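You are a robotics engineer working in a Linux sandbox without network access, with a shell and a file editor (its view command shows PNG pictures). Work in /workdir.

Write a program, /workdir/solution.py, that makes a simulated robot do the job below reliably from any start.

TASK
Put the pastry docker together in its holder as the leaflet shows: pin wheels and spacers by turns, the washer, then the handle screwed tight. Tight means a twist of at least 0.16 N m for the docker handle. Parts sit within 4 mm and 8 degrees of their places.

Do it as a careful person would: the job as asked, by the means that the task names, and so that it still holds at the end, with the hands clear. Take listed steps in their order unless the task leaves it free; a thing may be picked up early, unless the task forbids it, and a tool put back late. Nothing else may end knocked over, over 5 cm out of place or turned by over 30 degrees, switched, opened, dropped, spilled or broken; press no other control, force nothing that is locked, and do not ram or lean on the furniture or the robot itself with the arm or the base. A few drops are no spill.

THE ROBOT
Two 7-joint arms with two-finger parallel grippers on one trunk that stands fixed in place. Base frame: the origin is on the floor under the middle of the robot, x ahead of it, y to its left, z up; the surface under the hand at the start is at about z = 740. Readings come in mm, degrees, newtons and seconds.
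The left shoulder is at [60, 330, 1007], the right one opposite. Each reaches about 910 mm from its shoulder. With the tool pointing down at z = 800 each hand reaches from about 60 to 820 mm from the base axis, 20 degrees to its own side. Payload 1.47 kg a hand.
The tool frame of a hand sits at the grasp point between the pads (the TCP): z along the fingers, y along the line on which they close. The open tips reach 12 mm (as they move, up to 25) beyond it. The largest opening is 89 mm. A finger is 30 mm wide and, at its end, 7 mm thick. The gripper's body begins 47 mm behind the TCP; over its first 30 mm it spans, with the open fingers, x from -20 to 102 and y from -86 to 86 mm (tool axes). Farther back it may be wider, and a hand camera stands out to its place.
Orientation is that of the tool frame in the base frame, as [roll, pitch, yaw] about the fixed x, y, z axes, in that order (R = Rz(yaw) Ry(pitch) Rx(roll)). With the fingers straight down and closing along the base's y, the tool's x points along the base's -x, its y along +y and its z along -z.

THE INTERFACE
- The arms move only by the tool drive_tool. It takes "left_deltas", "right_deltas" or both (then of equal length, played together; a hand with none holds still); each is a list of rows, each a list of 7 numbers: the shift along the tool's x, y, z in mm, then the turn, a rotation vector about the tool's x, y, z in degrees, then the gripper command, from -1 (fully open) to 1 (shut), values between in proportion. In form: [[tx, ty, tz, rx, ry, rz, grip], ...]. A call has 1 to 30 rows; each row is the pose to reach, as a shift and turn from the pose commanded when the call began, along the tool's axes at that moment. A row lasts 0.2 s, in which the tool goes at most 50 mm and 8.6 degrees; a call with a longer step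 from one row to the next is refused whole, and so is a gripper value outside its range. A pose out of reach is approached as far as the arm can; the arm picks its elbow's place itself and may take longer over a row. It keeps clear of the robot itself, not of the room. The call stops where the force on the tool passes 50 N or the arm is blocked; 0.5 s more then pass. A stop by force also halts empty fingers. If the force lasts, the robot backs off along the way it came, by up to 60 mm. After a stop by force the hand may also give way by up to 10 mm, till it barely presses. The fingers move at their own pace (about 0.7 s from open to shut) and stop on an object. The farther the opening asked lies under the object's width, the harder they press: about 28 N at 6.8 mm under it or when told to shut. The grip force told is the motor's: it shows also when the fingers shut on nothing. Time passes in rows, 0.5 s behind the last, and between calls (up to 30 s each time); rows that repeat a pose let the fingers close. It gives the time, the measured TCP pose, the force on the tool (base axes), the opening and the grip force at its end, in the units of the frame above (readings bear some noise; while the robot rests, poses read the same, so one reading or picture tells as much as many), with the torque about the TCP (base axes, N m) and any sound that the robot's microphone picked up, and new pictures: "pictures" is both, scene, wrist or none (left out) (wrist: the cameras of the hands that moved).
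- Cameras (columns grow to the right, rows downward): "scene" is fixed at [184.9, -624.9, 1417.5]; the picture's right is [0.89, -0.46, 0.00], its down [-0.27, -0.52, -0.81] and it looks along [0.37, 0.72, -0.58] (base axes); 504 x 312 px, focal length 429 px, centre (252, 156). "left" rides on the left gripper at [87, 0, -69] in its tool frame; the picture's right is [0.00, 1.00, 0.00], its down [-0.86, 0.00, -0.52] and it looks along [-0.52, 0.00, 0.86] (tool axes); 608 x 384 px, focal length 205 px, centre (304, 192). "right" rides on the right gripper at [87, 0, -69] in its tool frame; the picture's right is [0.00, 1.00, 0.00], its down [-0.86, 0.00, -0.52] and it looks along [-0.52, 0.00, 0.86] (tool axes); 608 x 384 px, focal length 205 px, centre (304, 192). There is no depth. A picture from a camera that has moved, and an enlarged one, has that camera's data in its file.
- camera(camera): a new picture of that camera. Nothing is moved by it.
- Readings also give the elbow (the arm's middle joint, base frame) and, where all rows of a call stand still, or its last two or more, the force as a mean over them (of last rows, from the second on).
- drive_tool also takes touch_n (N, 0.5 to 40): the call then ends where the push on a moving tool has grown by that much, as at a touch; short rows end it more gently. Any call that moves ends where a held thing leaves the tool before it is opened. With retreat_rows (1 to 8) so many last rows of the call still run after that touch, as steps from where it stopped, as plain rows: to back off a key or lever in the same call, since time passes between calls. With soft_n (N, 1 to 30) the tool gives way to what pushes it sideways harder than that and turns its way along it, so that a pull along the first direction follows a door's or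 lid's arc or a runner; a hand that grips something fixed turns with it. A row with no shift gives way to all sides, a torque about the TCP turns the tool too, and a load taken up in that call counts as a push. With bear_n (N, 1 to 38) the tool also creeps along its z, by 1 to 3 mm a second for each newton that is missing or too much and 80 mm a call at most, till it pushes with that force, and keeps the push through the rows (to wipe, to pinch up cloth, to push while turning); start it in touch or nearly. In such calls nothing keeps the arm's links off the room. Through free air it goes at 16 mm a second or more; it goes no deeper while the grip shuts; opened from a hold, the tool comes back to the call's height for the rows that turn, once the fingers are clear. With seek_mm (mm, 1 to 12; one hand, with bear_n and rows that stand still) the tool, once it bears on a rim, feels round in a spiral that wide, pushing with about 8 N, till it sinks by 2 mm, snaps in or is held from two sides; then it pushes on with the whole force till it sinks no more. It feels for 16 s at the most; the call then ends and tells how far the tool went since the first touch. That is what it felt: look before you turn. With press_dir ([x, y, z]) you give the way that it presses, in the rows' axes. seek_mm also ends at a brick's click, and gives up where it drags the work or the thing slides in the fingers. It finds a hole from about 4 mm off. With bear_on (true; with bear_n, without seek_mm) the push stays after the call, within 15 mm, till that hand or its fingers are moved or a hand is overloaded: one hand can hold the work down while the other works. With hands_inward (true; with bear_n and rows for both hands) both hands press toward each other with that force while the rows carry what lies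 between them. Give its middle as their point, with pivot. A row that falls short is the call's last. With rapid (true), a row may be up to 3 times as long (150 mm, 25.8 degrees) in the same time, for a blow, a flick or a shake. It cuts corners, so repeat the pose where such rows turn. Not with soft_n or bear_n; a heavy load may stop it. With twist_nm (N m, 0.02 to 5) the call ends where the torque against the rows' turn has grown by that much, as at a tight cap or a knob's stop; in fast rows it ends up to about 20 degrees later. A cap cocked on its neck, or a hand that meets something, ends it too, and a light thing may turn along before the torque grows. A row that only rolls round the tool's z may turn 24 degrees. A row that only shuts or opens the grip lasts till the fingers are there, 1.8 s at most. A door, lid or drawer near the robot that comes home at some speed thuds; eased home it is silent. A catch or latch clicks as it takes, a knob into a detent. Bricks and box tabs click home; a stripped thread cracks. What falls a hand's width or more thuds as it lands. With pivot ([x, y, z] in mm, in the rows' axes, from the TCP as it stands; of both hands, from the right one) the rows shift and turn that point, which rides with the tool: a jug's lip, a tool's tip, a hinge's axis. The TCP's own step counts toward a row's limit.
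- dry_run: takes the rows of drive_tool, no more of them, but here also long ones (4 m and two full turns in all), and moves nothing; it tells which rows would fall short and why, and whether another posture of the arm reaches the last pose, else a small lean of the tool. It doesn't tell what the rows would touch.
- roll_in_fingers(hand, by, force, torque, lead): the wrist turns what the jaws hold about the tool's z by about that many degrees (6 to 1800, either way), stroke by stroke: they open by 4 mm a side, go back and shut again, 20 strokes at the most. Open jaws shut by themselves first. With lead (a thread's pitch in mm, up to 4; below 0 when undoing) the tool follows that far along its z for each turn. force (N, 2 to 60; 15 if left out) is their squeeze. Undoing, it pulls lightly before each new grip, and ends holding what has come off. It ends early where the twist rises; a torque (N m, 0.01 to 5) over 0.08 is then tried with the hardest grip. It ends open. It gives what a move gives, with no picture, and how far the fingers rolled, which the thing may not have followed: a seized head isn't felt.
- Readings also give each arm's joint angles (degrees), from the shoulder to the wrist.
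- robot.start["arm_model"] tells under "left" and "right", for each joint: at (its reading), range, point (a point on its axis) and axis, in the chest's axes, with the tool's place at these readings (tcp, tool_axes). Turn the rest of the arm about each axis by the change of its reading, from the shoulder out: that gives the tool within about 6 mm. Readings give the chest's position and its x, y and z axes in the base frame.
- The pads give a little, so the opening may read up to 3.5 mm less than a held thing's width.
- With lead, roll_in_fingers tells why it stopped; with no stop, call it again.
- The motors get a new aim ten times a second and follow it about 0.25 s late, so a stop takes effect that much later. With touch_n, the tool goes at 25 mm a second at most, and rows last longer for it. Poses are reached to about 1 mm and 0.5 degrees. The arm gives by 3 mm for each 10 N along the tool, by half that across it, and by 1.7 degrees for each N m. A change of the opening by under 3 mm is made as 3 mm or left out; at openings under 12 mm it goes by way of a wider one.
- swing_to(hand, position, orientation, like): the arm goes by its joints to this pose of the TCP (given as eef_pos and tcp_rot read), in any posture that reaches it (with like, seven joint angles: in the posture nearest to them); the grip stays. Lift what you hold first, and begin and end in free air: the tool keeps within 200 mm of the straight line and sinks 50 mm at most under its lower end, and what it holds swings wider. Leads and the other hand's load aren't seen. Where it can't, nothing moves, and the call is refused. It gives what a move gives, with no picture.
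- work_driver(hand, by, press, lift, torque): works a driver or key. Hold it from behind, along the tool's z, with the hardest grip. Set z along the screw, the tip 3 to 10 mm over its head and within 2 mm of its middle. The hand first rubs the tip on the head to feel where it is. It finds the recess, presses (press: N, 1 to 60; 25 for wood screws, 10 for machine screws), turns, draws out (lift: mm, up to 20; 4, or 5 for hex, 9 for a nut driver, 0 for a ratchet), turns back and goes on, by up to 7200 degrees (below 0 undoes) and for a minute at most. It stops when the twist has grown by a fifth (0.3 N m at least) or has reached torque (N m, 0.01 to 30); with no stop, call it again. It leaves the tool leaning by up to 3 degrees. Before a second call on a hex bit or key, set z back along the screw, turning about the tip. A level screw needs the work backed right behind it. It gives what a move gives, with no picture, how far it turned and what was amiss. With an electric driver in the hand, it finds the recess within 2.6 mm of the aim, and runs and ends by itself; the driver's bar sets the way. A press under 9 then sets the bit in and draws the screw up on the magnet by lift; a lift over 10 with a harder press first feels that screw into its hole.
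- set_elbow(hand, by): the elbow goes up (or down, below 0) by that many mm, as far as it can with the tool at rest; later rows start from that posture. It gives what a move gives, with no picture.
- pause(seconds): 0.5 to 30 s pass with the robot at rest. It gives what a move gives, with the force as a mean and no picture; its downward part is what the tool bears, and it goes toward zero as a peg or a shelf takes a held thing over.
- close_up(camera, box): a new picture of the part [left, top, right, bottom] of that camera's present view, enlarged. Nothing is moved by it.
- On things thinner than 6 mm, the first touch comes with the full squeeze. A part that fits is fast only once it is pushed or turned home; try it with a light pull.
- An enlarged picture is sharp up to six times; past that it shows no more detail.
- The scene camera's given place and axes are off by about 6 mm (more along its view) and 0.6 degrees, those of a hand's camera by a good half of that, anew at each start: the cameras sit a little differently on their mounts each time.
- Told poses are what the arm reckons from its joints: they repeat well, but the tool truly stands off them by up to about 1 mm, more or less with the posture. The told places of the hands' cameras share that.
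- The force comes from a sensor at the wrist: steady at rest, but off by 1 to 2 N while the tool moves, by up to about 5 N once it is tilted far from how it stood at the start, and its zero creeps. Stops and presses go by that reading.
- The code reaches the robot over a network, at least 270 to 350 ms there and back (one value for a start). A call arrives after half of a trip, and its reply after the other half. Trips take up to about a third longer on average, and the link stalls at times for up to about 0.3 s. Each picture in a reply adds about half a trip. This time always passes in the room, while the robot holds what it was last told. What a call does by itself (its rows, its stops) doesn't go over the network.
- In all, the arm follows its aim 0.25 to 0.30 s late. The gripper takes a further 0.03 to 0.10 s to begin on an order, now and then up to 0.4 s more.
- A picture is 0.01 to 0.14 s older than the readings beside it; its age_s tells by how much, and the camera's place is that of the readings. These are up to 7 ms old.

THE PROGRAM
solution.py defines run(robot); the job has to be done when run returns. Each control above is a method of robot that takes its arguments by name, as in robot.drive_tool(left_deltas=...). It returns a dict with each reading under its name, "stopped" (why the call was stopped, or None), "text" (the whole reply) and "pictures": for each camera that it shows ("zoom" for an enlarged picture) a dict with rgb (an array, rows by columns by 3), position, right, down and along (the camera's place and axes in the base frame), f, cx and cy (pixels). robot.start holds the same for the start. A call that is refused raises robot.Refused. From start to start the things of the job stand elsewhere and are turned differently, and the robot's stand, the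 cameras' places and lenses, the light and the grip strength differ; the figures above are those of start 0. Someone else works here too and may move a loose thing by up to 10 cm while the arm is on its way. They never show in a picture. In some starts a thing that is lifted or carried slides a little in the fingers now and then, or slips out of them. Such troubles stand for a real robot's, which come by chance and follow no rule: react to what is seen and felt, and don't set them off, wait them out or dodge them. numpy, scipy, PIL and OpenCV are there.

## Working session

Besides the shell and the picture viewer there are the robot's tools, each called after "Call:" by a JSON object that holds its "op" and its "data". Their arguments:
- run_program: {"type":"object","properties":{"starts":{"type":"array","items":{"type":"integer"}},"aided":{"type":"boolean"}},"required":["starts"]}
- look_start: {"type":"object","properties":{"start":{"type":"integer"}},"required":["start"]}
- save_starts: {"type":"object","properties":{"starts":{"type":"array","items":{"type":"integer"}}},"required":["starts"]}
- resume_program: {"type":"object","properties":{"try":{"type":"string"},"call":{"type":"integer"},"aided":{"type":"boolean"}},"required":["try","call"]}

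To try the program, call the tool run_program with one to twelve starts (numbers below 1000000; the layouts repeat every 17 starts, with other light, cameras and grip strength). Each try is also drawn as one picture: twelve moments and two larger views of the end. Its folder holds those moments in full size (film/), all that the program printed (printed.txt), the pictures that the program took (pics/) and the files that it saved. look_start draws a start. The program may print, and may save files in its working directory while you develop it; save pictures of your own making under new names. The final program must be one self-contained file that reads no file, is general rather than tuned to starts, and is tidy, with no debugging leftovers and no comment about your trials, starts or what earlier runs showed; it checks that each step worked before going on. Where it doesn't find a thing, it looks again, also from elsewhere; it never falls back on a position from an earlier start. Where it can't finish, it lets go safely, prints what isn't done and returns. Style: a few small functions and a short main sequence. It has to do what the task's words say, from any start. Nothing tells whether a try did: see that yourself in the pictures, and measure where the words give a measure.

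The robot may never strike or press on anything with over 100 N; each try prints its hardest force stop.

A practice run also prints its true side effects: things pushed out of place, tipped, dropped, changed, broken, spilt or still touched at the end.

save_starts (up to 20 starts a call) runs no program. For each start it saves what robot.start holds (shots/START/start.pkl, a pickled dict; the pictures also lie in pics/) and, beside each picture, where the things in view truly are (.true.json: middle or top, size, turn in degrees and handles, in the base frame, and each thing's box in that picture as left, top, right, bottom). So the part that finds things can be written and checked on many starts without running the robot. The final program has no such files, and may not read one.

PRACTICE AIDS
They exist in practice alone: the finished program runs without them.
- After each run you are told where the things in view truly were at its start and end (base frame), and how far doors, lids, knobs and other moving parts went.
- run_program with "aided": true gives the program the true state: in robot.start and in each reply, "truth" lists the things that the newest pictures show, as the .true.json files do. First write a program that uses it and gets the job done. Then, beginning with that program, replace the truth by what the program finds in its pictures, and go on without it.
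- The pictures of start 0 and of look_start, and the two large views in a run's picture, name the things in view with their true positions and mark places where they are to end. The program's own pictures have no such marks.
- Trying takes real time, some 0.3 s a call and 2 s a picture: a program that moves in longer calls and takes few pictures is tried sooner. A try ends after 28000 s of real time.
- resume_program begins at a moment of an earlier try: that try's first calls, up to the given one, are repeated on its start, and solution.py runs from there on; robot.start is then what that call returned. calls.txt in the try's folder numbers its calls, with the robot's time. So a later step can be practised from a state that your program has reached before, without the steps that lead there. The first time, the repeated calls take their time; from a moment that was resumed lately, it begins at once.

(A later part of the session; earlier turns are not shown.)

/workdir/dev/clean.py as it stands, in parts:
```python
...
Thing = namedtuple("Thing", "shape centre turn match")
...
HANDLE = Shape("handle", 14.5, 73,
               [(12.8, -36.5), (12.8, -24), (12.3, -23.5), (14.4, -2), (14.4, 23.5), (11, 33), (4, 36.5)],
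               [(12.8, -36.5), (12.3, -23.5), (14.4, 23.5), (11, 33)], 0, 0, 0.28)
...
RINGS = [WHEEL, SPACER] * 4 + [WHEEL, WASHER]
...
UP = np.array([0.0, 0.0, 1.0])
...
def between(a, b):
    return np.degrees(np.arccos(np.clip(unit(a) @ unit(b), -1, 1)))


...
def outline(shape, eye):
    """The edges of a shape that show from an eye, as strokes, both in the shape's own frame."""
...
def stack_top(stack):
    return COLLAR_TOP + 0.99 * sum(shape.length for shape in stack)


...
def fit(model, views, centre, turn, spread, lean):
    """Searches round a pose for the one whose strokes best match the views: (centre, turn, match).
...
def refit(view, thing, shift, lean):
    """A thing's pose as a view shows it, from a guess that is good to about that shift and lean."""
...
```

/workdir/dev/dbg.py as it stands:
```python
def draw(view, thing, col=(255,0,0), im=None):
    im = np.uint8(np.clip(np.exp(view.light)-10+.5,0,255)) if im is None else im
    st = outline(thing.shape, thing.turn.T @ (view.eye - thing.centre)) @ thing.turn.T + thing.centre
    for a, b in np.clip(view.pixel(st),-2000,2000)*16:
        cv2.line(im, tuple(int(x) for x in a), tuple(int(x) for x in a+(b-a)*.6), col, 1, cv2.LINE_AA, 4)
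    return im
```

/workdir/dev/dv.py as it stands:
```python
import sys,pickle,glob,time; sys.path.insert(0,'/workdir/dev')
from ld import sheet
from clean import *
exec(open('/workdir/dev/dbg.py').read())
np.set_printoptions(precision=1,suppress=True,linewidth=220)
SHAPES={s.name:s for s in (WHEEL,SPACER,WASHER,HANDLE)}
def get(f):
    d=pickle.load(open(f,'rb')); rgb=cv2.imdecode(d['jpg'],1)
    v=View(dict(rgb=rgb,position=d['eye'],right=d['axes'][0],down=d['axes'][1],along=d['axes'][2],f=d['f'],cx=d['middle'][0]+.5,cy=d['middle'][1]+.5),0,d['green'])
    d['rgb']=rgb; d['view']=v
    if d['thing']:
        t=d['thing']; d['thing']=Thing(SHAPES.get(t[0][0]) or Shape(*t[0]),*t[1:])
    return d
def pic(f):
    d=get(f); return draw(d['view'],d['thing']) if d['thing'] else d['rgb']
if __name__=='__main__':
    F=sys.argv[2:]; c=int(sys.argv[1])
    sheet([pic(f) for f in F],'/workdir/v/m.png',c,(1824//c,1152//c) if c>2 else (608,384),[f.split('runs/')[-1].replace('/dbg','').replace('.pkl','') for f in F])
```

View /workdir/v/m.png

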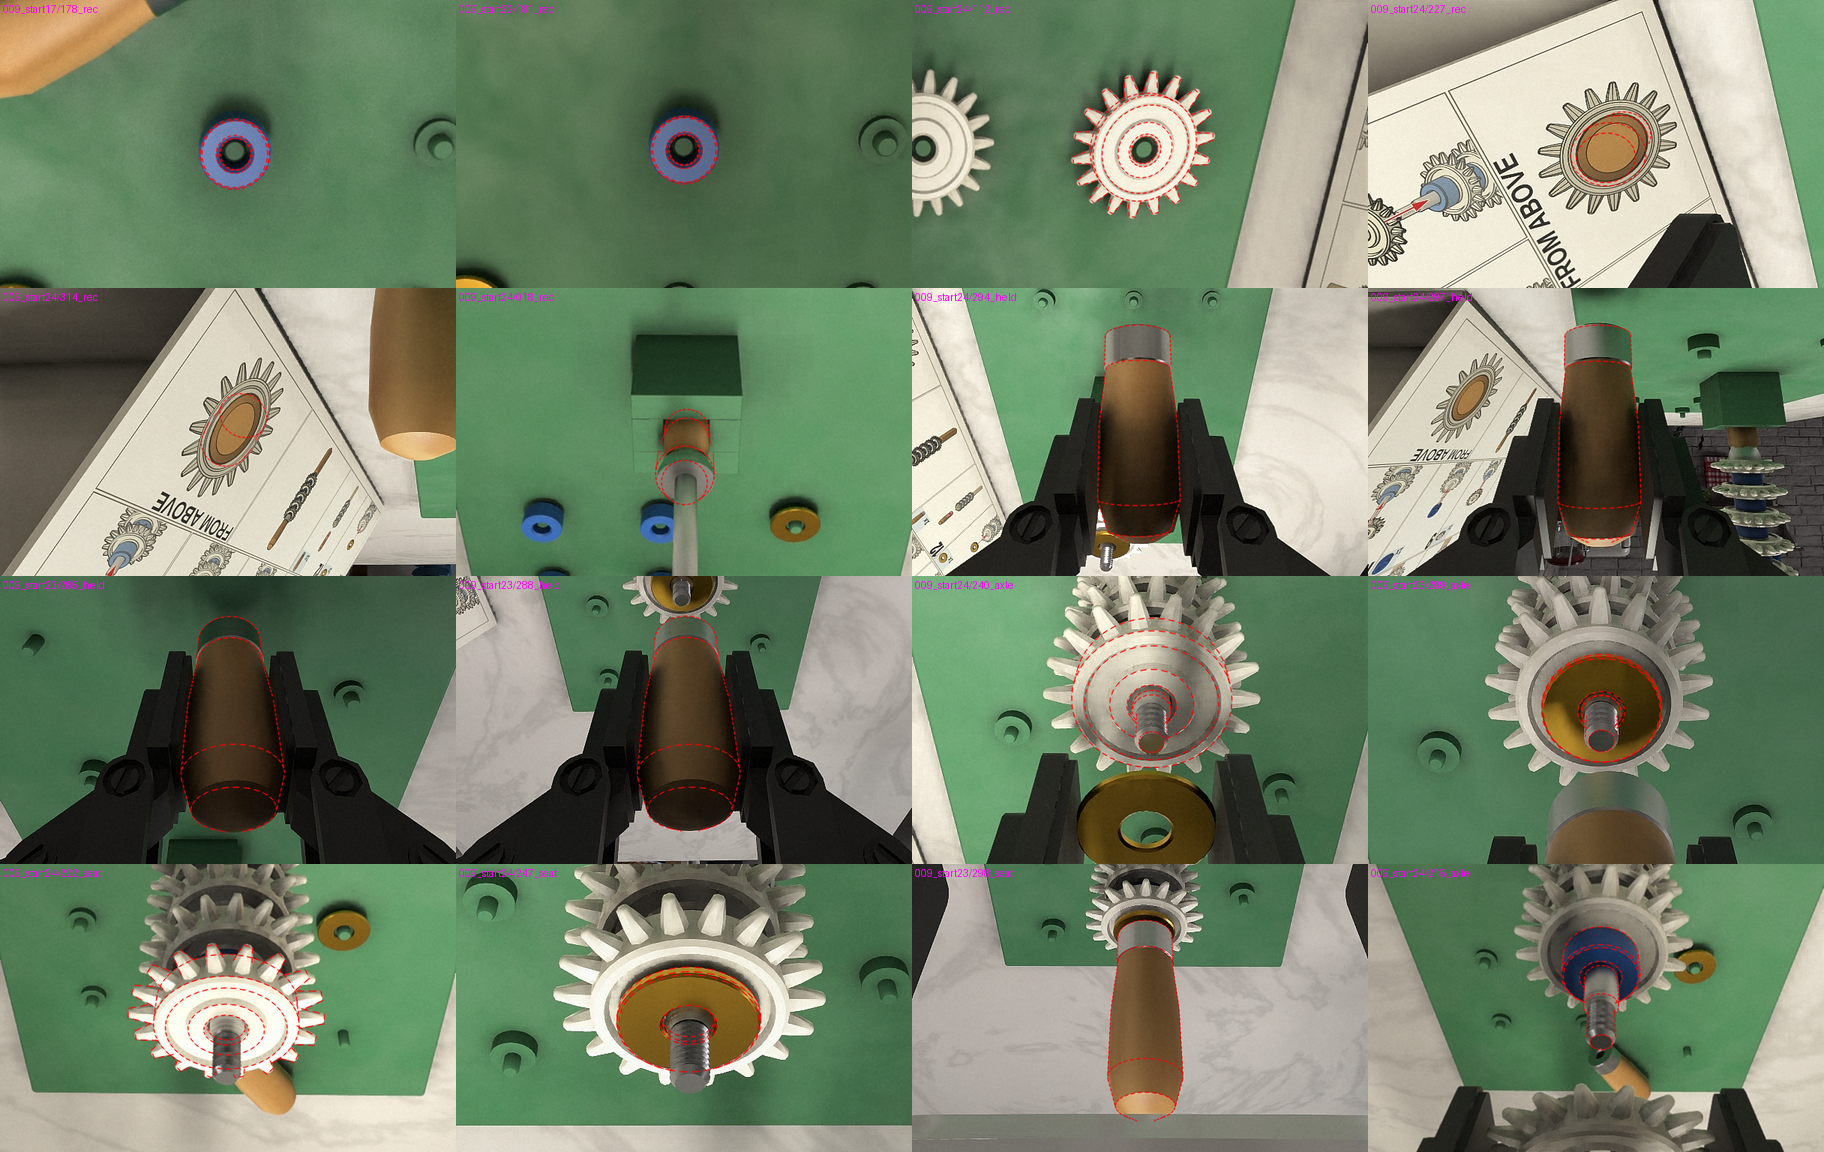

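```bash
cd /workdir/dev && cat > t13.py <<'EOF'
from dv import *
from collections import defaultdict
S=defaultdict(list)
for f in sorted(glob.glob('/workdir/runs/009_start*/dbg/*seat.pkl'))[::2]:
    d=get(f); v=d['view']; L=d['level']
    if L>=10: continue
    shape=(RINGS+[HANDLE])[L+1]
    seat=Thing(shape,np.r_[d['tip'][:2],stack_top(RINGS[:L+1])+shape.length/2],np.eye(3),0)
    c,t,m=fit(lambda eye: outline(shape, eye), [v], seat.centre, seat.turn, np.diag([1.2, 1.2, 2.5]), [1.5, 1.5, 8 * bool(shape.pins)])
    S[shape.name].append((round(m,2),(c-seat.centre).round(1).tolist(),round(between(t[:,2],UP))))
for k in S: print(k); [print('  ',x) for x in S[k]]
EOF
python t13.py
cat > t14.py <<'EOF'
from dv import *
for f in sorted(glob.glob('/workdir/runs/009_start*/dbg/*rec.pkl')):
    d=get(f)
    if d['shape'] not in('spacer','washer','pin wheel') or not d['thing']: continue
    v=d['view']; sh=SHAPES[d['shape']]
    T=[t for t in d['truth'] if t['name'].endswith(d['shape'])]; c=min((np.array(t['centre']) for t in T),key=lambda c:np.linalg.norm(c-d['point']))
    if abs(d['thing'].centre[2]-c[2])<3.2: continue
    a=refit(v,Thing(sh,d['point'],np.eye(3),0),4,0)
    print(f[14:],sh.name,'free',d['thing'].centre-c,round(d['thing'].match,2),round(between(d['thing'].turn[:,2],UP)),'flat',a.centre-c,round(a.match,2))
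EOF
python t14.py
```

```text
spacer
   (0.24, [0.5, 0.5, -9.4], 4)
   (0.24, [-0.2, -1.9, -9.3], 15)
   (0.2, [0.0, -11.9, -15.5], 39)
   (0.27, [0.3, -3.4, -12.5], 0)
   (0.24, [-0.6, -7.8, -14.6], 28)
   (0.22, [0.0, -4.5, -13.0], 13)
   (0.21, [-0.4, -0.7, -3.9], 33)
   (0.25, [0.1, -5.3, -14.2], 2)
   (0.25, [-1.4, -0.6, -11.0], 5)
   (0.24, [4.9, 0.8, -6.6], 7)
   (0.21, [-0.6, -3.6, -9.8], 24)
   (0.21, [-0.6, -4.7, -10.3], 26)
   (0.22, [-0.6, -2.6, -7.8], 22)
   (0.19, [-0.4, -9.7, -14.8], 30)
   (0.2, [-0.5, -7.4, -11.4], 30)
   (0.18, [0.1, 3.5, -6.8], 3)
washer
   (0.23, [-2.8, -2.3, -2.3], 3)
   (0.22, [1.9, 2.0, 1.5], 8)
   (0.28, [-1.2, 6.1, 3.8], 7)
   (0.19, [-0.6, -0.1, 0.3], 4)
pin wheel
   (0.17, [1.0, -1.7, -6.9], 4)
   (0.17, [1.1, -4.1, -5.4], 6)
   (0.16, [1.4, -1.9, -7.7], 5)
   (0.14, [0.7, -4.7, -5.6], 5)
   (0.16, [-0.2, -2.6, -6.4], 9)
   (0.16, [-0.5, -3.3, -6.5], 5)
   (0.16, [0.4, -2.9, -6.6], 8)
   (0.13, [-0.3, -6.4, -3.9], 8)
   (0.19, [0.0, -4.4, -3.0], 10)
   (0.21, [-0.7, 5.7, -26.1], 4)
   (0.17, [0.1, -2.0, -7.4], 7)
   (0.16, [-0.2, -6.8, -3.3], 5)
   (0.18, [-0.5, -2.4, -6.1], 9)
   (0.17, [0.8, -0.3, -9.6], 8)
   (0.16, [0.1, -5.4, -4.5], 5)
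   (0.15, [0.2, -5.3, -5.3], 7)
handle
   (0.19, [7.7, -17.5, -23.8], 55)
   (0.16, [5.2, -25.2, 0.3], 25)
   (0.17, [1.4, -29.7, 7.4], 18)
   (0.12, [2.0, -13.8, -6.4], 19)
009_start17/dbg/178_rec.pkl spacer free [ -1.1   5.9 -13.4] 0.61 19 flat [-0.1  0.  -0.9] 0.55
009_start17/dbg/223_rec.pkl washer free [ 1.3  3.6 -5.6] 0.7 2 flat [ 0.8  2.2 -3.2] 0.68
009_start19/dbg/177_rec.pkl spacer free [  0.5   6.2 -14.3] 0.63 162 flat [ 1.1  0.4 -2.1] 0.6
009_start20/dbg/110_rec.pkl pin wheel free [ 1.8 -1.4 -9. ] 0.42 4 flat [-1.3  1.2  2.4] 0.5
009_start20/dbg/178_rec.pkl spacer free [-0.8  0.3 -3.3] 0.61 4 flat [-0.7 -0.2 -1.8] 0.58
009_start22/dbg/181_rec.pkl spacer free [ -1.2   6.8 -17.7] 0.6 17 flat [-0.2 -0.6 -0.7] 0.58
009_start22/dbg/192_rec.pkl spacer free [ -1.5   6.1 -15.5] 0.66 19 flat [-0.7  0.1 -2.8] 0.56
009_start22/dbg/248_rec.pkl washer free [ 0.9  1.6 -4.2] 0.72 1 flat [ 0.6  0.9 -2.9] 0.72
009_start24/dbg/112_rec.pkl pin wheel free [ 3.9 -1.3 -6.7] 0.45 3 flat [1.2 0.7 2.5] 0.51
009_start32/dbg/155_rec.pkl pin wheel free [ 0.1 -0.4  3.6] 0.48 1 flat [0.2 0.2 4.8] 0.47
009_start32/dbg/201_rec.pkl pin wheel free [-1.  -0.5  3.6] 0.45 1 flat [-1.2 -0.2  4.2] 0.44
```

```bash
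cd /workdir && ls && ls dev runs && cat dev/mk.sh && cat dev/p1_vision.py
```

```text
dev
pics
runs
shots
solution.py
start0
v
dev:
base.py
clean.py
dbg.py
dv.py
e1.py
e2.py
e3.py
e4.py
e45.py
e5.py
e6.py
ld.py
mk.sh
mont.py
p1_vision.py
p2_hand.py
p3_job.py
stats.py
t1.py
t10.py
t11.py
t12.py
t13.py
t14.py
t2.py
t3.py
t4.py
t5.py
t6.py
t7.py
t8.py
t9.py
tail.py
vis.py

runs:
002_start1
003_start0
004_start0
005_start0
006_start0
007_start0
008_start0
008_start12
008_start15
008_start2
008_start3
008_start5
008_start6
008_start9
009_start17
009_start19
009_start20
009_start22
009_start23
009_start24
009_start29
009_start32
#!/bin/sh
cd /workdir
cat dev/p1_vision.py dev/p2_hand.py dev/p3_job.py > dev/clean.py
if [ "$1" = clean ]; then cp dev/clean.py solution.py; else cat dev/clean.py dev/tail.py $1 > solution.py; fi
python -c "import ast;ast.parse(open('solution.py').read())" && wc -l solution.py
"""Puts the pastry docker together: pin wheels and spacers by turns, the washer, then the handle.

Things are found by colour and pattern in the hand cameras and then located by fitting their
outlines to close-ups. Lengths are in mm and angles in degrees, in the base frame unless noted.
"""
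from collections import namedtuple

import cv2
import numpy as np
from scipy.signal import fftconvolve
from scipy.spatial.transform import Rotation, Slerp

# A turned part: its outer profile and visible rims as (radius, height), and the least match that counts.
Shape = namedtuple("Shape", "name radius length profile rims bore pins least")
Thing = namedtuple("Thing", "shape centre turn match")

WHEEL = Shape("pin wheel", 28.5, 10, [(20, -5), (21, -4), (21, 4), (20, 5)],
              [(21, -4), (21, 4), (17.5, 5), (11, 5), (6.5, 5), (5.5, 4)], 5.5, 18, 0.2)
SPACER = Shape("spacer", 12, 10, [(11.4, -5), (12, -4.4), (12, 4.4), (11.4, 5)],
               [(r, s * h) for r, h in ((12, 4.4), (11.4, 5), (6.5, 5), (5.5, 4)) for s in (-1, 1)], 5.5, 0, 0.4)
WASHER = Shape("washer", 15, 2, [(14.6, -1), (15, -0.6), (15, 0.6), (14.6, 1)],
               [(15, -0.6), (15, 0.6), (14.6, 1), (5.9, 1), (5.5, 0.6), (5.5, -0.6)], 5.5, 0, 0.35)
HANDLE = Shape("handle", 14.5, 73,
               [(12.8, -36.5), (12.8, -24), (12.3, -23.5), (14.4, -2), (14.4, 23.5), (11, 33), (4, 36.5)],
               [(12.8, -36.5), (12.3, -23.5), (14.4, 23.5), (11, 33)], 0, 0, 0.28)
COLLAR = Shape("collar", 13, 8, [(13, -4), (13, 4)], [(13, 4)], 0, 0, 0.25)
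RINGS = [WHEEL, SPACER] * 4 + [WHEEL, WASHER]

# Colours as (log red / green, log blue / green), relative to the board's.
COLOURS = {"board": (0, 0), "grey": (0.37, 0.24), "handle": (0.6, -0.12), "washer": (0.58, -0.65), "spacer": (0, 0.68)}
BOARD_GREEN = np.array([-0.35, -0.27])
TABLE_TOP = 740.0
BOARD_TOP = TABLE_TOP + 15
COLLAR_TOP = BOARD_TOP + 72
AXLE_TOP = BOARD_TOP + 177
THREAD_PITCH = 1.25
TIGHT_NM = 0.26
TRAVEL_HEIGHT = AXLE_TOP + 43
UP = np.array([0.0, 0.0, 1.0])


# ---------------------------------------------------------------- geometry

def unit(v):
    return v / np.maximum(np.linalg.norm(v, axis=-1, keepdims=True), 1e-9)


def polar(radius, angle, height=0.0):
    angle = np.radians(angle)
    return np.stack(np.broadcast_arrays(radius * np.cos(angle), radius * np.sin(angle), height), -1)


def azimuth(v):
    return np.degrees(np.arctan2(v[1], v[0]))


def wrap(angle):
    return (angle + 180) % 360 - 180


def between(a, b):
    return np.degrees(np.arccos(np.clip(unit(a) @ unit(b), -1, 1)))


def turned(axis, angle):
    return Rotation.from_euler(axis, angle, degrees=True).as_matrix()


def aligning(source, target):
    """The smallest rotation that takes one direction to another."""
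    return Rotation.align_vectors([target], [source])[0].as_matrix()


def strokes_along(points, step):
    """A polyline cut into short strokes."""
    pieces = []
    for a, b in zip(points[:-1], points[1:]):
        marks = np.linspace(a, b, max(1, round(np.linalg.norm(np.subtract(b, a)) / step)) + 1)
        pieces.append(np.stack([marks[:-1], marks[1:]], 1))
    return np.concatenate(pieces)


def outline(shape, eye):
    """The edges of a shape that show from an eye, as strokes, both in the shape's own frame."""
    strokes = []
    for radius, height in shape.rims:
        rim = polar(radius, np.linspace(0, 360, max(20, int(2.5 * radius))), height)
        strokes.append(np.stack([rim[:-1], rim[1:]], 1))
    for (r0, h0), (r1, h1) in zip(shape.profile[:-1], shape.profile[1:]):
        graze = (r0 + (eye[2] - h0) * (r1 - r0) / (h1 - h0)) / max(np.hypot(*eye[:2]), 1e-6)
        if abs(graze) < 1 and h1 - h0 > 0.9:
            for angle in azimuth(eye) + np.degrees(np.arccos(graze)) * np.array([-1, 1]):
                strokes.append(strokes_along([polar(r0, angle, h0), polar(r1, angle, h1)], 1.8))
    for pin in polar(1.0, np.linspace(0, 360, shape.pins, endpoint=False)):
        wide = unit(np.cross(pin, eye))
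        corners = [22 * pin - 2.7 * wide, 28.8 * pin - 1.3 * wide, 28.8 * pin + 1.3 * wide, 22 * pin + 2.7 * wide]
        strokes.append(strokes_along(corners, 3))
    strokes = np.concatenate(strokes)
    middles = strokes.mean(1)
    sight = middles + np.geomspace(0.5, 80, 24)[:, None, None] * unit(eye - middles)
    off_axis = np.hypot(sight[..., 0], sight[..., 1])
    radii, heights = np.transpose(shape.profile)
    solid = (off_axis < np.interp(sight[..., 2], heights, radii, 0, 0) - 0.15) & (off_axis >= 1.03 * shape.bore)
    return strokes[~solid.any(0)]


def stack_top(stack):
    return COLLAR_TOP + 0.99 * sum(shape.length for shape in stack)


def axle_shape(stack):
    """What shows of the axle above a stack of rings, with the topmost of them; its origin is the tip."""
    below, top = ([COLLAR] + stack)[-1], stack_top(stack) - AXLE_TOP
    profile, rims = ([(r, h + top - below.length / 2) for r, h in pairs] for pairs in (below.profile, below.rims))
    shaft = [(5, top + 0.1), (5, -13.5), (3.8, -12), (3.8, -1), (3, 0)]
    return Shape("axle", 5, -top, profile + shaft, rims + shaft[:2] + shaft[-1:], 0, 0, 0.25)


def finger_outline(gap):
    """The edges of both fingers as the hand's camera sees them, in the tool frame."""
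    lines = [([(12, 0, 10.4), (-12, 0, 10.4)], 1.5), ([(-13.8, 0, 8.5), (-13.8, 0, -24)], 1.5),
             ([(15, 3, 10.9), (15, 7.4, 10.9)], 0.5), ([(15, 7.75, 10.2), (15, 8.05, -4.5)], 1.5),
             ([(15, 9, -7), (15, 9.4, -20)], 1.5)]
    finger = np.concatenate([strokes_along(*line) for line in lines]) + [0, gap / 2, 0]
    return np.concatenate([finger, finger * [1, -1, 1]])


def surface(thing):
    """Points on a thing's outer wall."""
    shape = thing.shape
    heights = np.linspace(-shape.length / 2, shape.length / 2, max(2, shape.length // 5))
    radii = np.interp(heights, *np.transpose(shape.profile)[::-1]) + (7.5 if shape.pins else 0)
    return polar(radii[:, None], np.arange(0, 360, 15), heights[:, None]).reshape(-1, 3) @ thing.turn.T + thing.centre


# ---------------------------------------------------------------- pictures

class View:
    """A picture together with its camera."""

    def __init__(self, picture, shift=0.0, green=BOARD_GREEN):
        self.light = np.log(picture["rgb"].astype(np.float32) + 10)
        self.eye = np.asarray(picture["position"], float) + shift
        self.axes = np.array([picture["right"], picture["down"], picture["along"]], float)
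        self.focal = picture["f"]
        self.middle = np.array([picture["cx"], picture["cy"]]) - 0.5
        self.green = green
        self.blurred = {}

    def pixel(self, points):
        local = (points - self.eye) @ self.axes.T
        return local[..., :2] / np.maximum(local[..., 2:], 1.0) * self.focal + self.middle

    def scale(self, point):
        """Pixels per mm at a point."""
        return self.focal / max((point - self.eye) @ self.axes[2], 1.0)

    def at_height(self, point, height):
        """Where the line of sight through a point crosses a level."""
        return self.eye + (point - self.eye) * (height - self.eye[2]) / (point[..., 2:] - self.eye[2])

    def sample(self, layer, points):
        return cv2.remap(layer, np.float32(self.pixel(points)), None, cv2.INTER_LINEAR)

    def hue(self):
        light = cv2.GaussianBlur(self.light, (0, 0), 0.8)
        return light[..., ::2] - light[..., 1:2]

    def colour(self, name):
        """1 where the picture is nearest to the named colour, else 0."""
        hue = self.hue() - np.float32(self.green)
        distances = [np.sum((hue - np.float32(colour)) ** 2, 2) for colour in COLOURS.values()]
        return np.float32(np.argmin(distances, 0) == list(COLOURS).index(name))

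    def ridges(self):
        """Edges thinned to lines: their strength, and their direction as a doubled angle."""
        light = cv2.GaussianBlur(np.log(np.exp(self.light) + 10), (0, 0), 1.3)
        slope = cv2.Sobel(light, -1, 1, 0, scale=0.125) + 1j * cv2.Sobel(light, -1, 0, 1, scale=0.125)
        doubled = (slope ** 2).sum(2)
        steep, across = np.float32(np.sqrt(np.abs(doubled))), np.exp(0.5j * np.angle(doubled))
        rows, columns = np.indices(steep.shape)
        sides = [cv2.remap(steep, np.float32(columns + s * across.real), np.float32(rows + s * across.imag),
                           cv2.INTER_LINEAR) for s in (-1, 1)]
        noise = 0.012 + 2 * np.median(steep)
        lines = -across ** 2 * (steep >= np.maximum(*sides)) * steep ** 2 / (steep ** 2 + noise ** 2)
        return np.float32(np.dstack([lines.real, lines.imag]))

    def edges(self, blur):
        """The edge lines, widened to about that many pixels."""
        blur = 2 ** (round(2 * np.log2(max(blur, 1.0))) / 2)
        if not self.blurred:
            self.blurred[0] = self.ridges()
        if blur not in self.blurred:
            wide = cv2.GaussianBlur(self.blurred[0], (0, 0), blur) * np.float32(2.5 * blur)
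            self.blurred[blur] = wide / np.maximum(np.linalg.norm(wide, axis=2, keepdims=True), 1)
        return self.blurred[blur]

    def match(self, strokes, blur):
        """For each set of strokes, the share that lies along edges of the picture."""
        ends = np.float32(self.pixel(strokes))
        dx, dy = np.moveaxis(ends[:, :, 1] - ends[:, :, 0], -1, 0)
        seen = cv2.remap(self.edges(blur), (ends[:, :, 0] + ends[:, :, 1]) / 2, None, cv2.INTER_LINEAR)
        return np.mean((seen[..., 0] * (dx * dx - dy * dy) + seen[..., 1] * 2 * dx * dy) / (dx * dx + dy * dy + 1e-9), 1)


def fit(model, views, centre, turn, spread, lean):
    """Searches round a pose for the one whose strokes best match the views: (centre, turn, match).

    The rows of spread are the shifts to expect; lean holds the turns to expect about the model's axes.
    """
    random = np.random.default_rng(0)
    scatter = np.diag(np.r_[0, 0, 0, np.radians(lean) ** 2])
    scatter[:3, :3] = np.transpose(spread) @ spread
    weights = np.log(26 / np.arange(1, 26)) / np.log(26 / np.arange(1, 26)).sum()
    for step in range(15):
        tries = random.multivariate_normal(np.zeros(6), scatter, 2500 if step < 2 else 350, check_valid="ignore")
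        tries[0] = 0
        turns = turn @ Rotation.from_rotvec(tries[:, 3:]).as_matrix()
        matches = 0
        for view in views:
            strokes = model(turn.T @ (view.eye - centre)).reshape(-1, 3) @ turns.transpose(0, 2, 1)
            strokes = (strokes + (centre + tries[:, :3])[:, None]).reshape(len(tries), -1, 2, 3)
            matches = matches + view.match(strokes, view.scale(centre) * max(1.3 * 0.8 ** step, 0.25)) / len(views)
        best = tries[np.argsort(-matches)[:25]]
        move = best[0] if step < 2 else weights @ best
        scatter = 0.25 * scatter + 0.75 * (best - move).T @ ((best - move) * weights[:, None])
        centre, turn = centre + move[:3], turn @ Rotation.from_rotvec(move[3:]).as_matrix()
    return centre, turn, float(matches.max())


def refit(view, thing, shift, lean):
    """A thing's pose as a view shows it, from a guess that is good to about that shift and lean."""
    shape = thing.shape
    sight = aligning(UP, unit(thing.centre - view.eye)).T
    spread = sight * [[shift], [shift], [1.7 * shift]]
    pose = fit(lambda eye: outline(shape, eye), [view], thing.centre, thing.turn, spread, [lean, lean, 8 * bool(shape.pins)])
    return Thing(shape, *pose)


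def believable(thing):
    return thing.match > thing.shape.least


def level_grid(centre, reach, height):
    """Points 1 mm apart on a level square."""
    steps = np.arange(-reach, reach + 1.0)
    return np.dstack(np.broadcast_arrays(centre[0] + steps[:, None], centre[1] + steps, height))


def board_corners(views):
    """The corners of the green board's top, or None if the views don't show it."""
    grid = level_grid([600, 0], 600, BOARD_TOP)
    green = np.uint8(np.max([view.sample(view.colour("board"), grid) for view in views], 0) > 0.5)
    count, labels, stats, _ = cv2.connectedComponentsWithStats(cv2.morphologyEx(green, cv2.MORPH_OPEN, np.ones((9, 9))))
    if count < 2 or stats[1:, cv2.CC_STAT_AREA].max() < 30000:
        return None
    points = grid[labels == 1 + np.argmax(stats[1:, cv2.CC_STAT_AREA])][:, :2]
    return cv2.boxPoints(cv2.minAreaRect(np.float32(points)))


def inside(corners, point):
    """How far a point lies within the board's outline; negative outside."""
    return cv2.pointPolygonTest(corners, (float(point[0]), float(point[1])), True)


def likeness(view, shape, grid):
    """How much each place of a level grid looks like the middle of such a part; over 1 is a likely one."""
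    if not shape.pins:
        return cv2.GaussianBlur(view.sample(view.colour(shape.name), grid), (0, 0), 0.7 * shape.radius) / 0.2
    around = level_grid([0, 0], 30, 0)[..., :2] @ [1, 1j]
    band = np.exp(-0.5 * ((np.abs(around) - 25) / 2.5) ** 2)
    light = view.sample(view.light[..., 0], grid)
    pins = np.abs(fftconvolve(light, band * np.exp(1j * shape.pins * np.angle(around)) / band.sum(), "same"))
    fine = (light - cv2.GaussianBlur(light, (0, 0), 3)) ** 2
    contrast = np.sqrt(np.abs(fftconvolve(fine, band / band.sum(), "same")))
    return cv2.GaussianBlur(pins / (contrast + 0.02), (0, 0), 2) / 0.23


def sightings(view, shape, centre, reach):
    """The places near the centre where the view seems to show such a part, the likeliest first."""
    grid = level_grid(centre, reach, BOARD_TOP + 11)
    like = np.float32(likeness(view, shape, grid))
    size = 2 * int(0.8 * shape.radius) + 1
    peaks = (like >= cv2.dilate(like, np.ones((size, size)))) & (like > 1)
    found = []
    for value, point in sorted(zip(like[peaks], grid[peaks]), key=lambda peak: -peak[0]):
        if all(np.linalg.norm(point - other) > 1.5 * shape.radius for other in found):
            found.append(point)
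    return found


def guesses(view, shape, point):
    """The ways in which a part seen near that point may be lying, the likeliest first."""
    if shape is not HANDLE:
        on_edge = [aligning(UP, polar(1, angle)) for angle in range(0, 180, 30)] if shape is SPACER else []
        return [Thing(shape, point, turn, 0) for turn in [np.eye(3)] + on_edge]
    grid = level_grid(point, 55, BOARD_TOP + shape.radius)
    wood = grid[view.sample(view.colour("handle"), grid) > 0.5]
    if len(wood) < 200:
        return []
    middle, along = wood.mean(0), np.linalg.eigh(np.cov(wood.T))[1][:, -1]
    lying = [Thing(shape, middle - 6 * tail, aligning(UP, tail), 0) for tail in (along, -along)]
    return lying + [Thing(shape, view.at_height(middle, BOARD_TOP + 46) - 9.5 * UP, np.eye(3), 0)]


def merit(view, thing):
    """A thing's match, and for the handle also whether the wooden end is where the wood shows."""
    if thing.shape is not HANDLE:
        return thing.match
    ends = thing.centre + np.array([-33, -30, -27, 27, 30, 33]).reshape(2, 3, 1) * thing.turn[:, 2]
    ferrule, tail = view.sample(view.colour("handle"), ends).mean(1)
    return thing.match + 0.12 * (tail - ferrule)


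def recognise(view, shape, point):
    """The part that a close-up shows near that point, or None."""
    fits = []
    for guess in guesses(view, shape, point):
        fits.append(refit(view, guess, 4, 10))
        if shape is not HANDLE and fits[-1].match > 1.5 * shape.least:
            break
    fits = [thing for thing in fits if believable(thing) and TABLE_TOP - 12 < surface(thing)[:, 2].min() < BOARD_TOP + 25]
    return max(fits, key=lambda thing: merit(view, thing), default=None)


def roughness(view, grid):
    """Near 0 where a level grid lies on bare board; higher at pegs, parts and beyond the board."""
    light = view.sample(view.light[..., 1], grid)
    relief = np.abs(cv2.GaussianBlur(light, (0, 0), 1.2) - cv2.GaussianBlur(light, (0, 0), 4))
    return np.minimum(relief + 1 - view.sample(view.colour("board"), grid), 0.15)
```

```bash
cd /workdir && cat dev/p2_hand.py
```

```text
# ---------------------------------------------------------------- hands

def pointing(heading, tilt=0.0):
    """The tool's orientation with the fingers down and the camera toward a heading; a tilt lowers the camera."""
    return turned("z", heading - 180) @ turned("y", 180 - tilt)


def fingertip(gap):
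    """How far the fingertips reach beyond the grasp point."""
    return np.interp(gap, [0, 24, 49, 62, 76, 89], [24.5, 25.5, 23.3, 20.9, 17.1, 12.3])


def opening(shape):
    return 2 * shape.radius + 12


def clearance(points, place, turn, shape):
    """The least distance of the points from the room that a hand needs to come in and take such a part."""
    local = (points - place) @ turn
    local[:, 1] = np.abs(local[:, 1])
    gap = opening(shape)
    boxes = np.array([[(-15, shape.radius, -380), (15, gap / 2 + 9, fingertip(gap))],
                      [(-20, shape.radius, -380), (20, gap / 2 + 38, fingertip(gap) - 34)],
                      [(-22, -1, -380), (104, 62 + 0.3 * gap, -47)],
                      [(-65, -1, -380), (104, 62 + 0.3 * gap, -80)]])
    return np.maximum(boxes[:, :1] - local, local - boxes[:, 1:]).max(2).min(initial=100)


class Hand:
    """One arm with its gripper and camera, and the part that it holds (in the tool frame)."""

    def __init__(self, robot, side):
        self.robot, self.side = robot, side
        self.out = np.array([0.0, 1.0 if side == "left" else -1.0, 0.0])
        self.shoulder = np.array([60, 0, 1007]) + 330 * self.out
        self.home = np.array([420, 0, 1080]) + 300 * self.out
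        self.square = pointing(azimuth(self.out))
        self.grip, self.held = -1.0, None
        self.mount, self.green = np.zeros(3), BOARD_GREEN
        self.read(robot.start)
        self.lens = View(robot.start["pictures"][side])
        self.lens.eye, self.lens.axes = (self.lens.eye - self.place) @ self.turn, self.lens.axes @ self.turn

    def read(self, reply):
        self.place = np.array(reply[self.side + "_eef_pos"])
        self.turn = Rotation.from_euler("xyz", reply[self.side + "_tcp_rot"], degrees=True).as_matrix()
        self.gap = reply[self.side + "_finger_gap"]
        self.stopped = reply.get("stopped")

    def drive(self, rows, **options):
        rows = [[float(value) for value in (*row, self.grip)] for row in rows]
        self.read(self.robot.drive_tool(**{self.side + "_deltas": rows}, **options))

    def heading(self, place, turn):
        """The camera's heading, counted so that the wrist never has to roll past its stop."""
        arm = azimuth(place - self.shoulder)
        return arm + wrap(azimuth(turn[:, 1]) + 90 - arm)

    def strain(self, place, turn):
        """0 for a pose well within reach, rising to 1 at the limit of the arm's length or the wrist's roll."""
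        wrist = place - 247 * turn[:, 2] - self.shoulder
        length = np.hypot(np.hypot(*wrist[:2]) - 76, wrist[2])
        roll = abs(self.heading(place, turn) - azimuth(wrist))
        return max(0, (length - 625) / 24, (roll - 135) / 25)

    def go(self, place, turn=None, step=40, **options):
        """Moves the tool along a straight line; True if it got there."""
        turn = self.turn if turn is None else turn
        first, last = self.heading(self.place, self.turn), self.heading(place, turn)
        leans = Rotation.from_matrix([turned("z", -first) @ self.turn, turned("z", -last) @ turn])
        angle = np.hypot(last - first, np.degrees((leans[0].inv() * leans[1]).magnitude()))
        shares = np.linspace(0, 1, 2 + int(max(np.linalg.norm(place - self.place) / step, angle / 7)))[1:]
        path = [(self.place + share * (place - self.place), turned("z", first + share * (last - first)) @ lean)
                for share, lean in zip(shares, Slerp([0, 1], leans)(shares).as_matrix())]
        while path:
            leg, path = path[:24], path[24:]
            turns = Rotation.from_matrix([self.turn.T @ pose[1] for pose in leg]).as_rotvec(degrees=True)
            self.drive(np.c_[[(pose[0] - self.place) @ self.turn for pose in leg], turns], **options)
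            astray = np.degrees(Rotation.from_matrix(self.turn.T @ leg[-1][1]).magnitude())
            if self.stopped or np.linalg.norm(leg[-1][0] - self.place) > 5 or astray > 1.5:
                return False
        return True

    def travel(self, place, turn):
        """Goes up, across above everything and down again; True if it got there."""
        if self.place[2] < TRAVEL_HEIGHT - 15:
            self.go(np.r_[self.place[:2], TRAVEL_HEIGHT])
        if self.place[2] < TRAVEL_HEIGHT - 20:
            return False
        if place[2] < TRAVEL_HEIGHT - 15:
            self.go(np.r_[place[:2], TRAVEL_HEIGHT], turn)
            if self.stopped or between(self.turn[:, 0], turn[:, 0]) > 5:
                return False
        return self.go(place, turn, step=35)

    def unfold(self):
        """Swings home, into the posture with the elbow up and the camera outward."""
        angles = Rotation.from_matrix(self.square).as_euler("xyz", degrees=True)
        try:
            self.read(self.robot.swing_to(hand=self.side, position=self.home.tolist(), orientation=angles.tolist(),
                                          like=[10, 5, 0, 100, 0, 75, 95]))
        except self.robot.Refused:
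            self.travel(self.home, self.square)

    def open(self, gap):
        self.grip, self.held = max(-1.0, 1 - gap / 44.4), None
        self.drive([[0] * 6])

    def take(self, thing):
        """Shuts the fingers on a thing; True if they hold it."""
        self.grip = 1.0
        self.drive([[0] * 6])
        centre, turn = (thing.centre - self.place) @ self.turn, self.turn.T @ thing.turn
        self.held = Thing(thing.shape, centre * [1, 0, 1], aligning(turn[:, 2], turn[:, 2] * [1, 0, 1]) @ turn, 0)
        return self.holds()

    def holds(self):
        return self.held is not None and abs(self.gap + 1 - 2 * self.held.shape.radius) < 5

    def carried(self):
        """The held part in the base frame."""
        return self.held._replace(centre=self.place + self.turn @ self.held.centre, turn=self.turn @ self.held.turn)

    def carrying(self, centre, axis=UP, near=None):
        """The tool's pose, turned little from a given orientation, that brings the held part to a centre and axis."""
        near = self.square if near is None else near
        turn = aligning(near @ self.held.turn[:, 2], axis) @ near
        return centre - turn @ self.held.centre, turn

    def look(self):
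        return View(self.robot.camera(camera=self.side)["pictures"][self.side], self.turn @ self.mount, self.green)

    def zoom(self, box):
        picture = self.robot.close_up(camera=self.side, box=[int(edge) for edge in box])["pictures"]["zoom"]
        return View(picture, self.turn @ self.mount, self.green)

    def close_up(self, points, margin):
        """An enlarged view that takes in some points and a margin round them."""
        local = (np.atleast_2d(points) - self.place) @ self.turn - self.mount
        pixels, frame = self.lens.pixel(local), np.array(self.lens.light.shape[1::-1])
        extent = np.ptp(pixels, axis=0) + 2.4 * margin * self.lens.scale(local.mean(0))
        size = np.clip((extent / frame).max(), 1 / 6, 0.99) * frame
        corner = np.clip((pixels.min(0) + pixels.max(0) - size) / 2, 0, frame - size)
        return self.zoom([*corner, *(corner + size)])

    def calibrate(self):
        """Learns where the camera really sits from its picture of the open fingers; True if they showed clearly."""
        view = self.zoom(np.tile(self.lens.light.shape[1::-1], 2) * [0.25, 0.5, 0.75, 1])
        centre, _, match = fit(lambda eye: finger_outline(self.gap), [view], self.place, self.turn, 4 * np.eye(3), [0, 0, 0])
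        if match > 0.5:
            self.mount = self.mount + (self.place - centre) @ self.turn
        return match > 0.5

    def inspect(self):
        """Measures how the held part sits in the fingers; False if it is gone."""
        if not self.holds():
            return False
        expected = self.carried()
        view = self.close_up(surface(expected), 10)
        seen = max((refit(view, expected, *doubt) for doubt in ((2, 4), (5, 15))), key=lambda thing: thing.match)
        if believable(seen):
            self.held = seen._replace(centre=(seen.centre - self.place) @ self.turn, turn=self.turn.T @ seen.turn)
        return True
```

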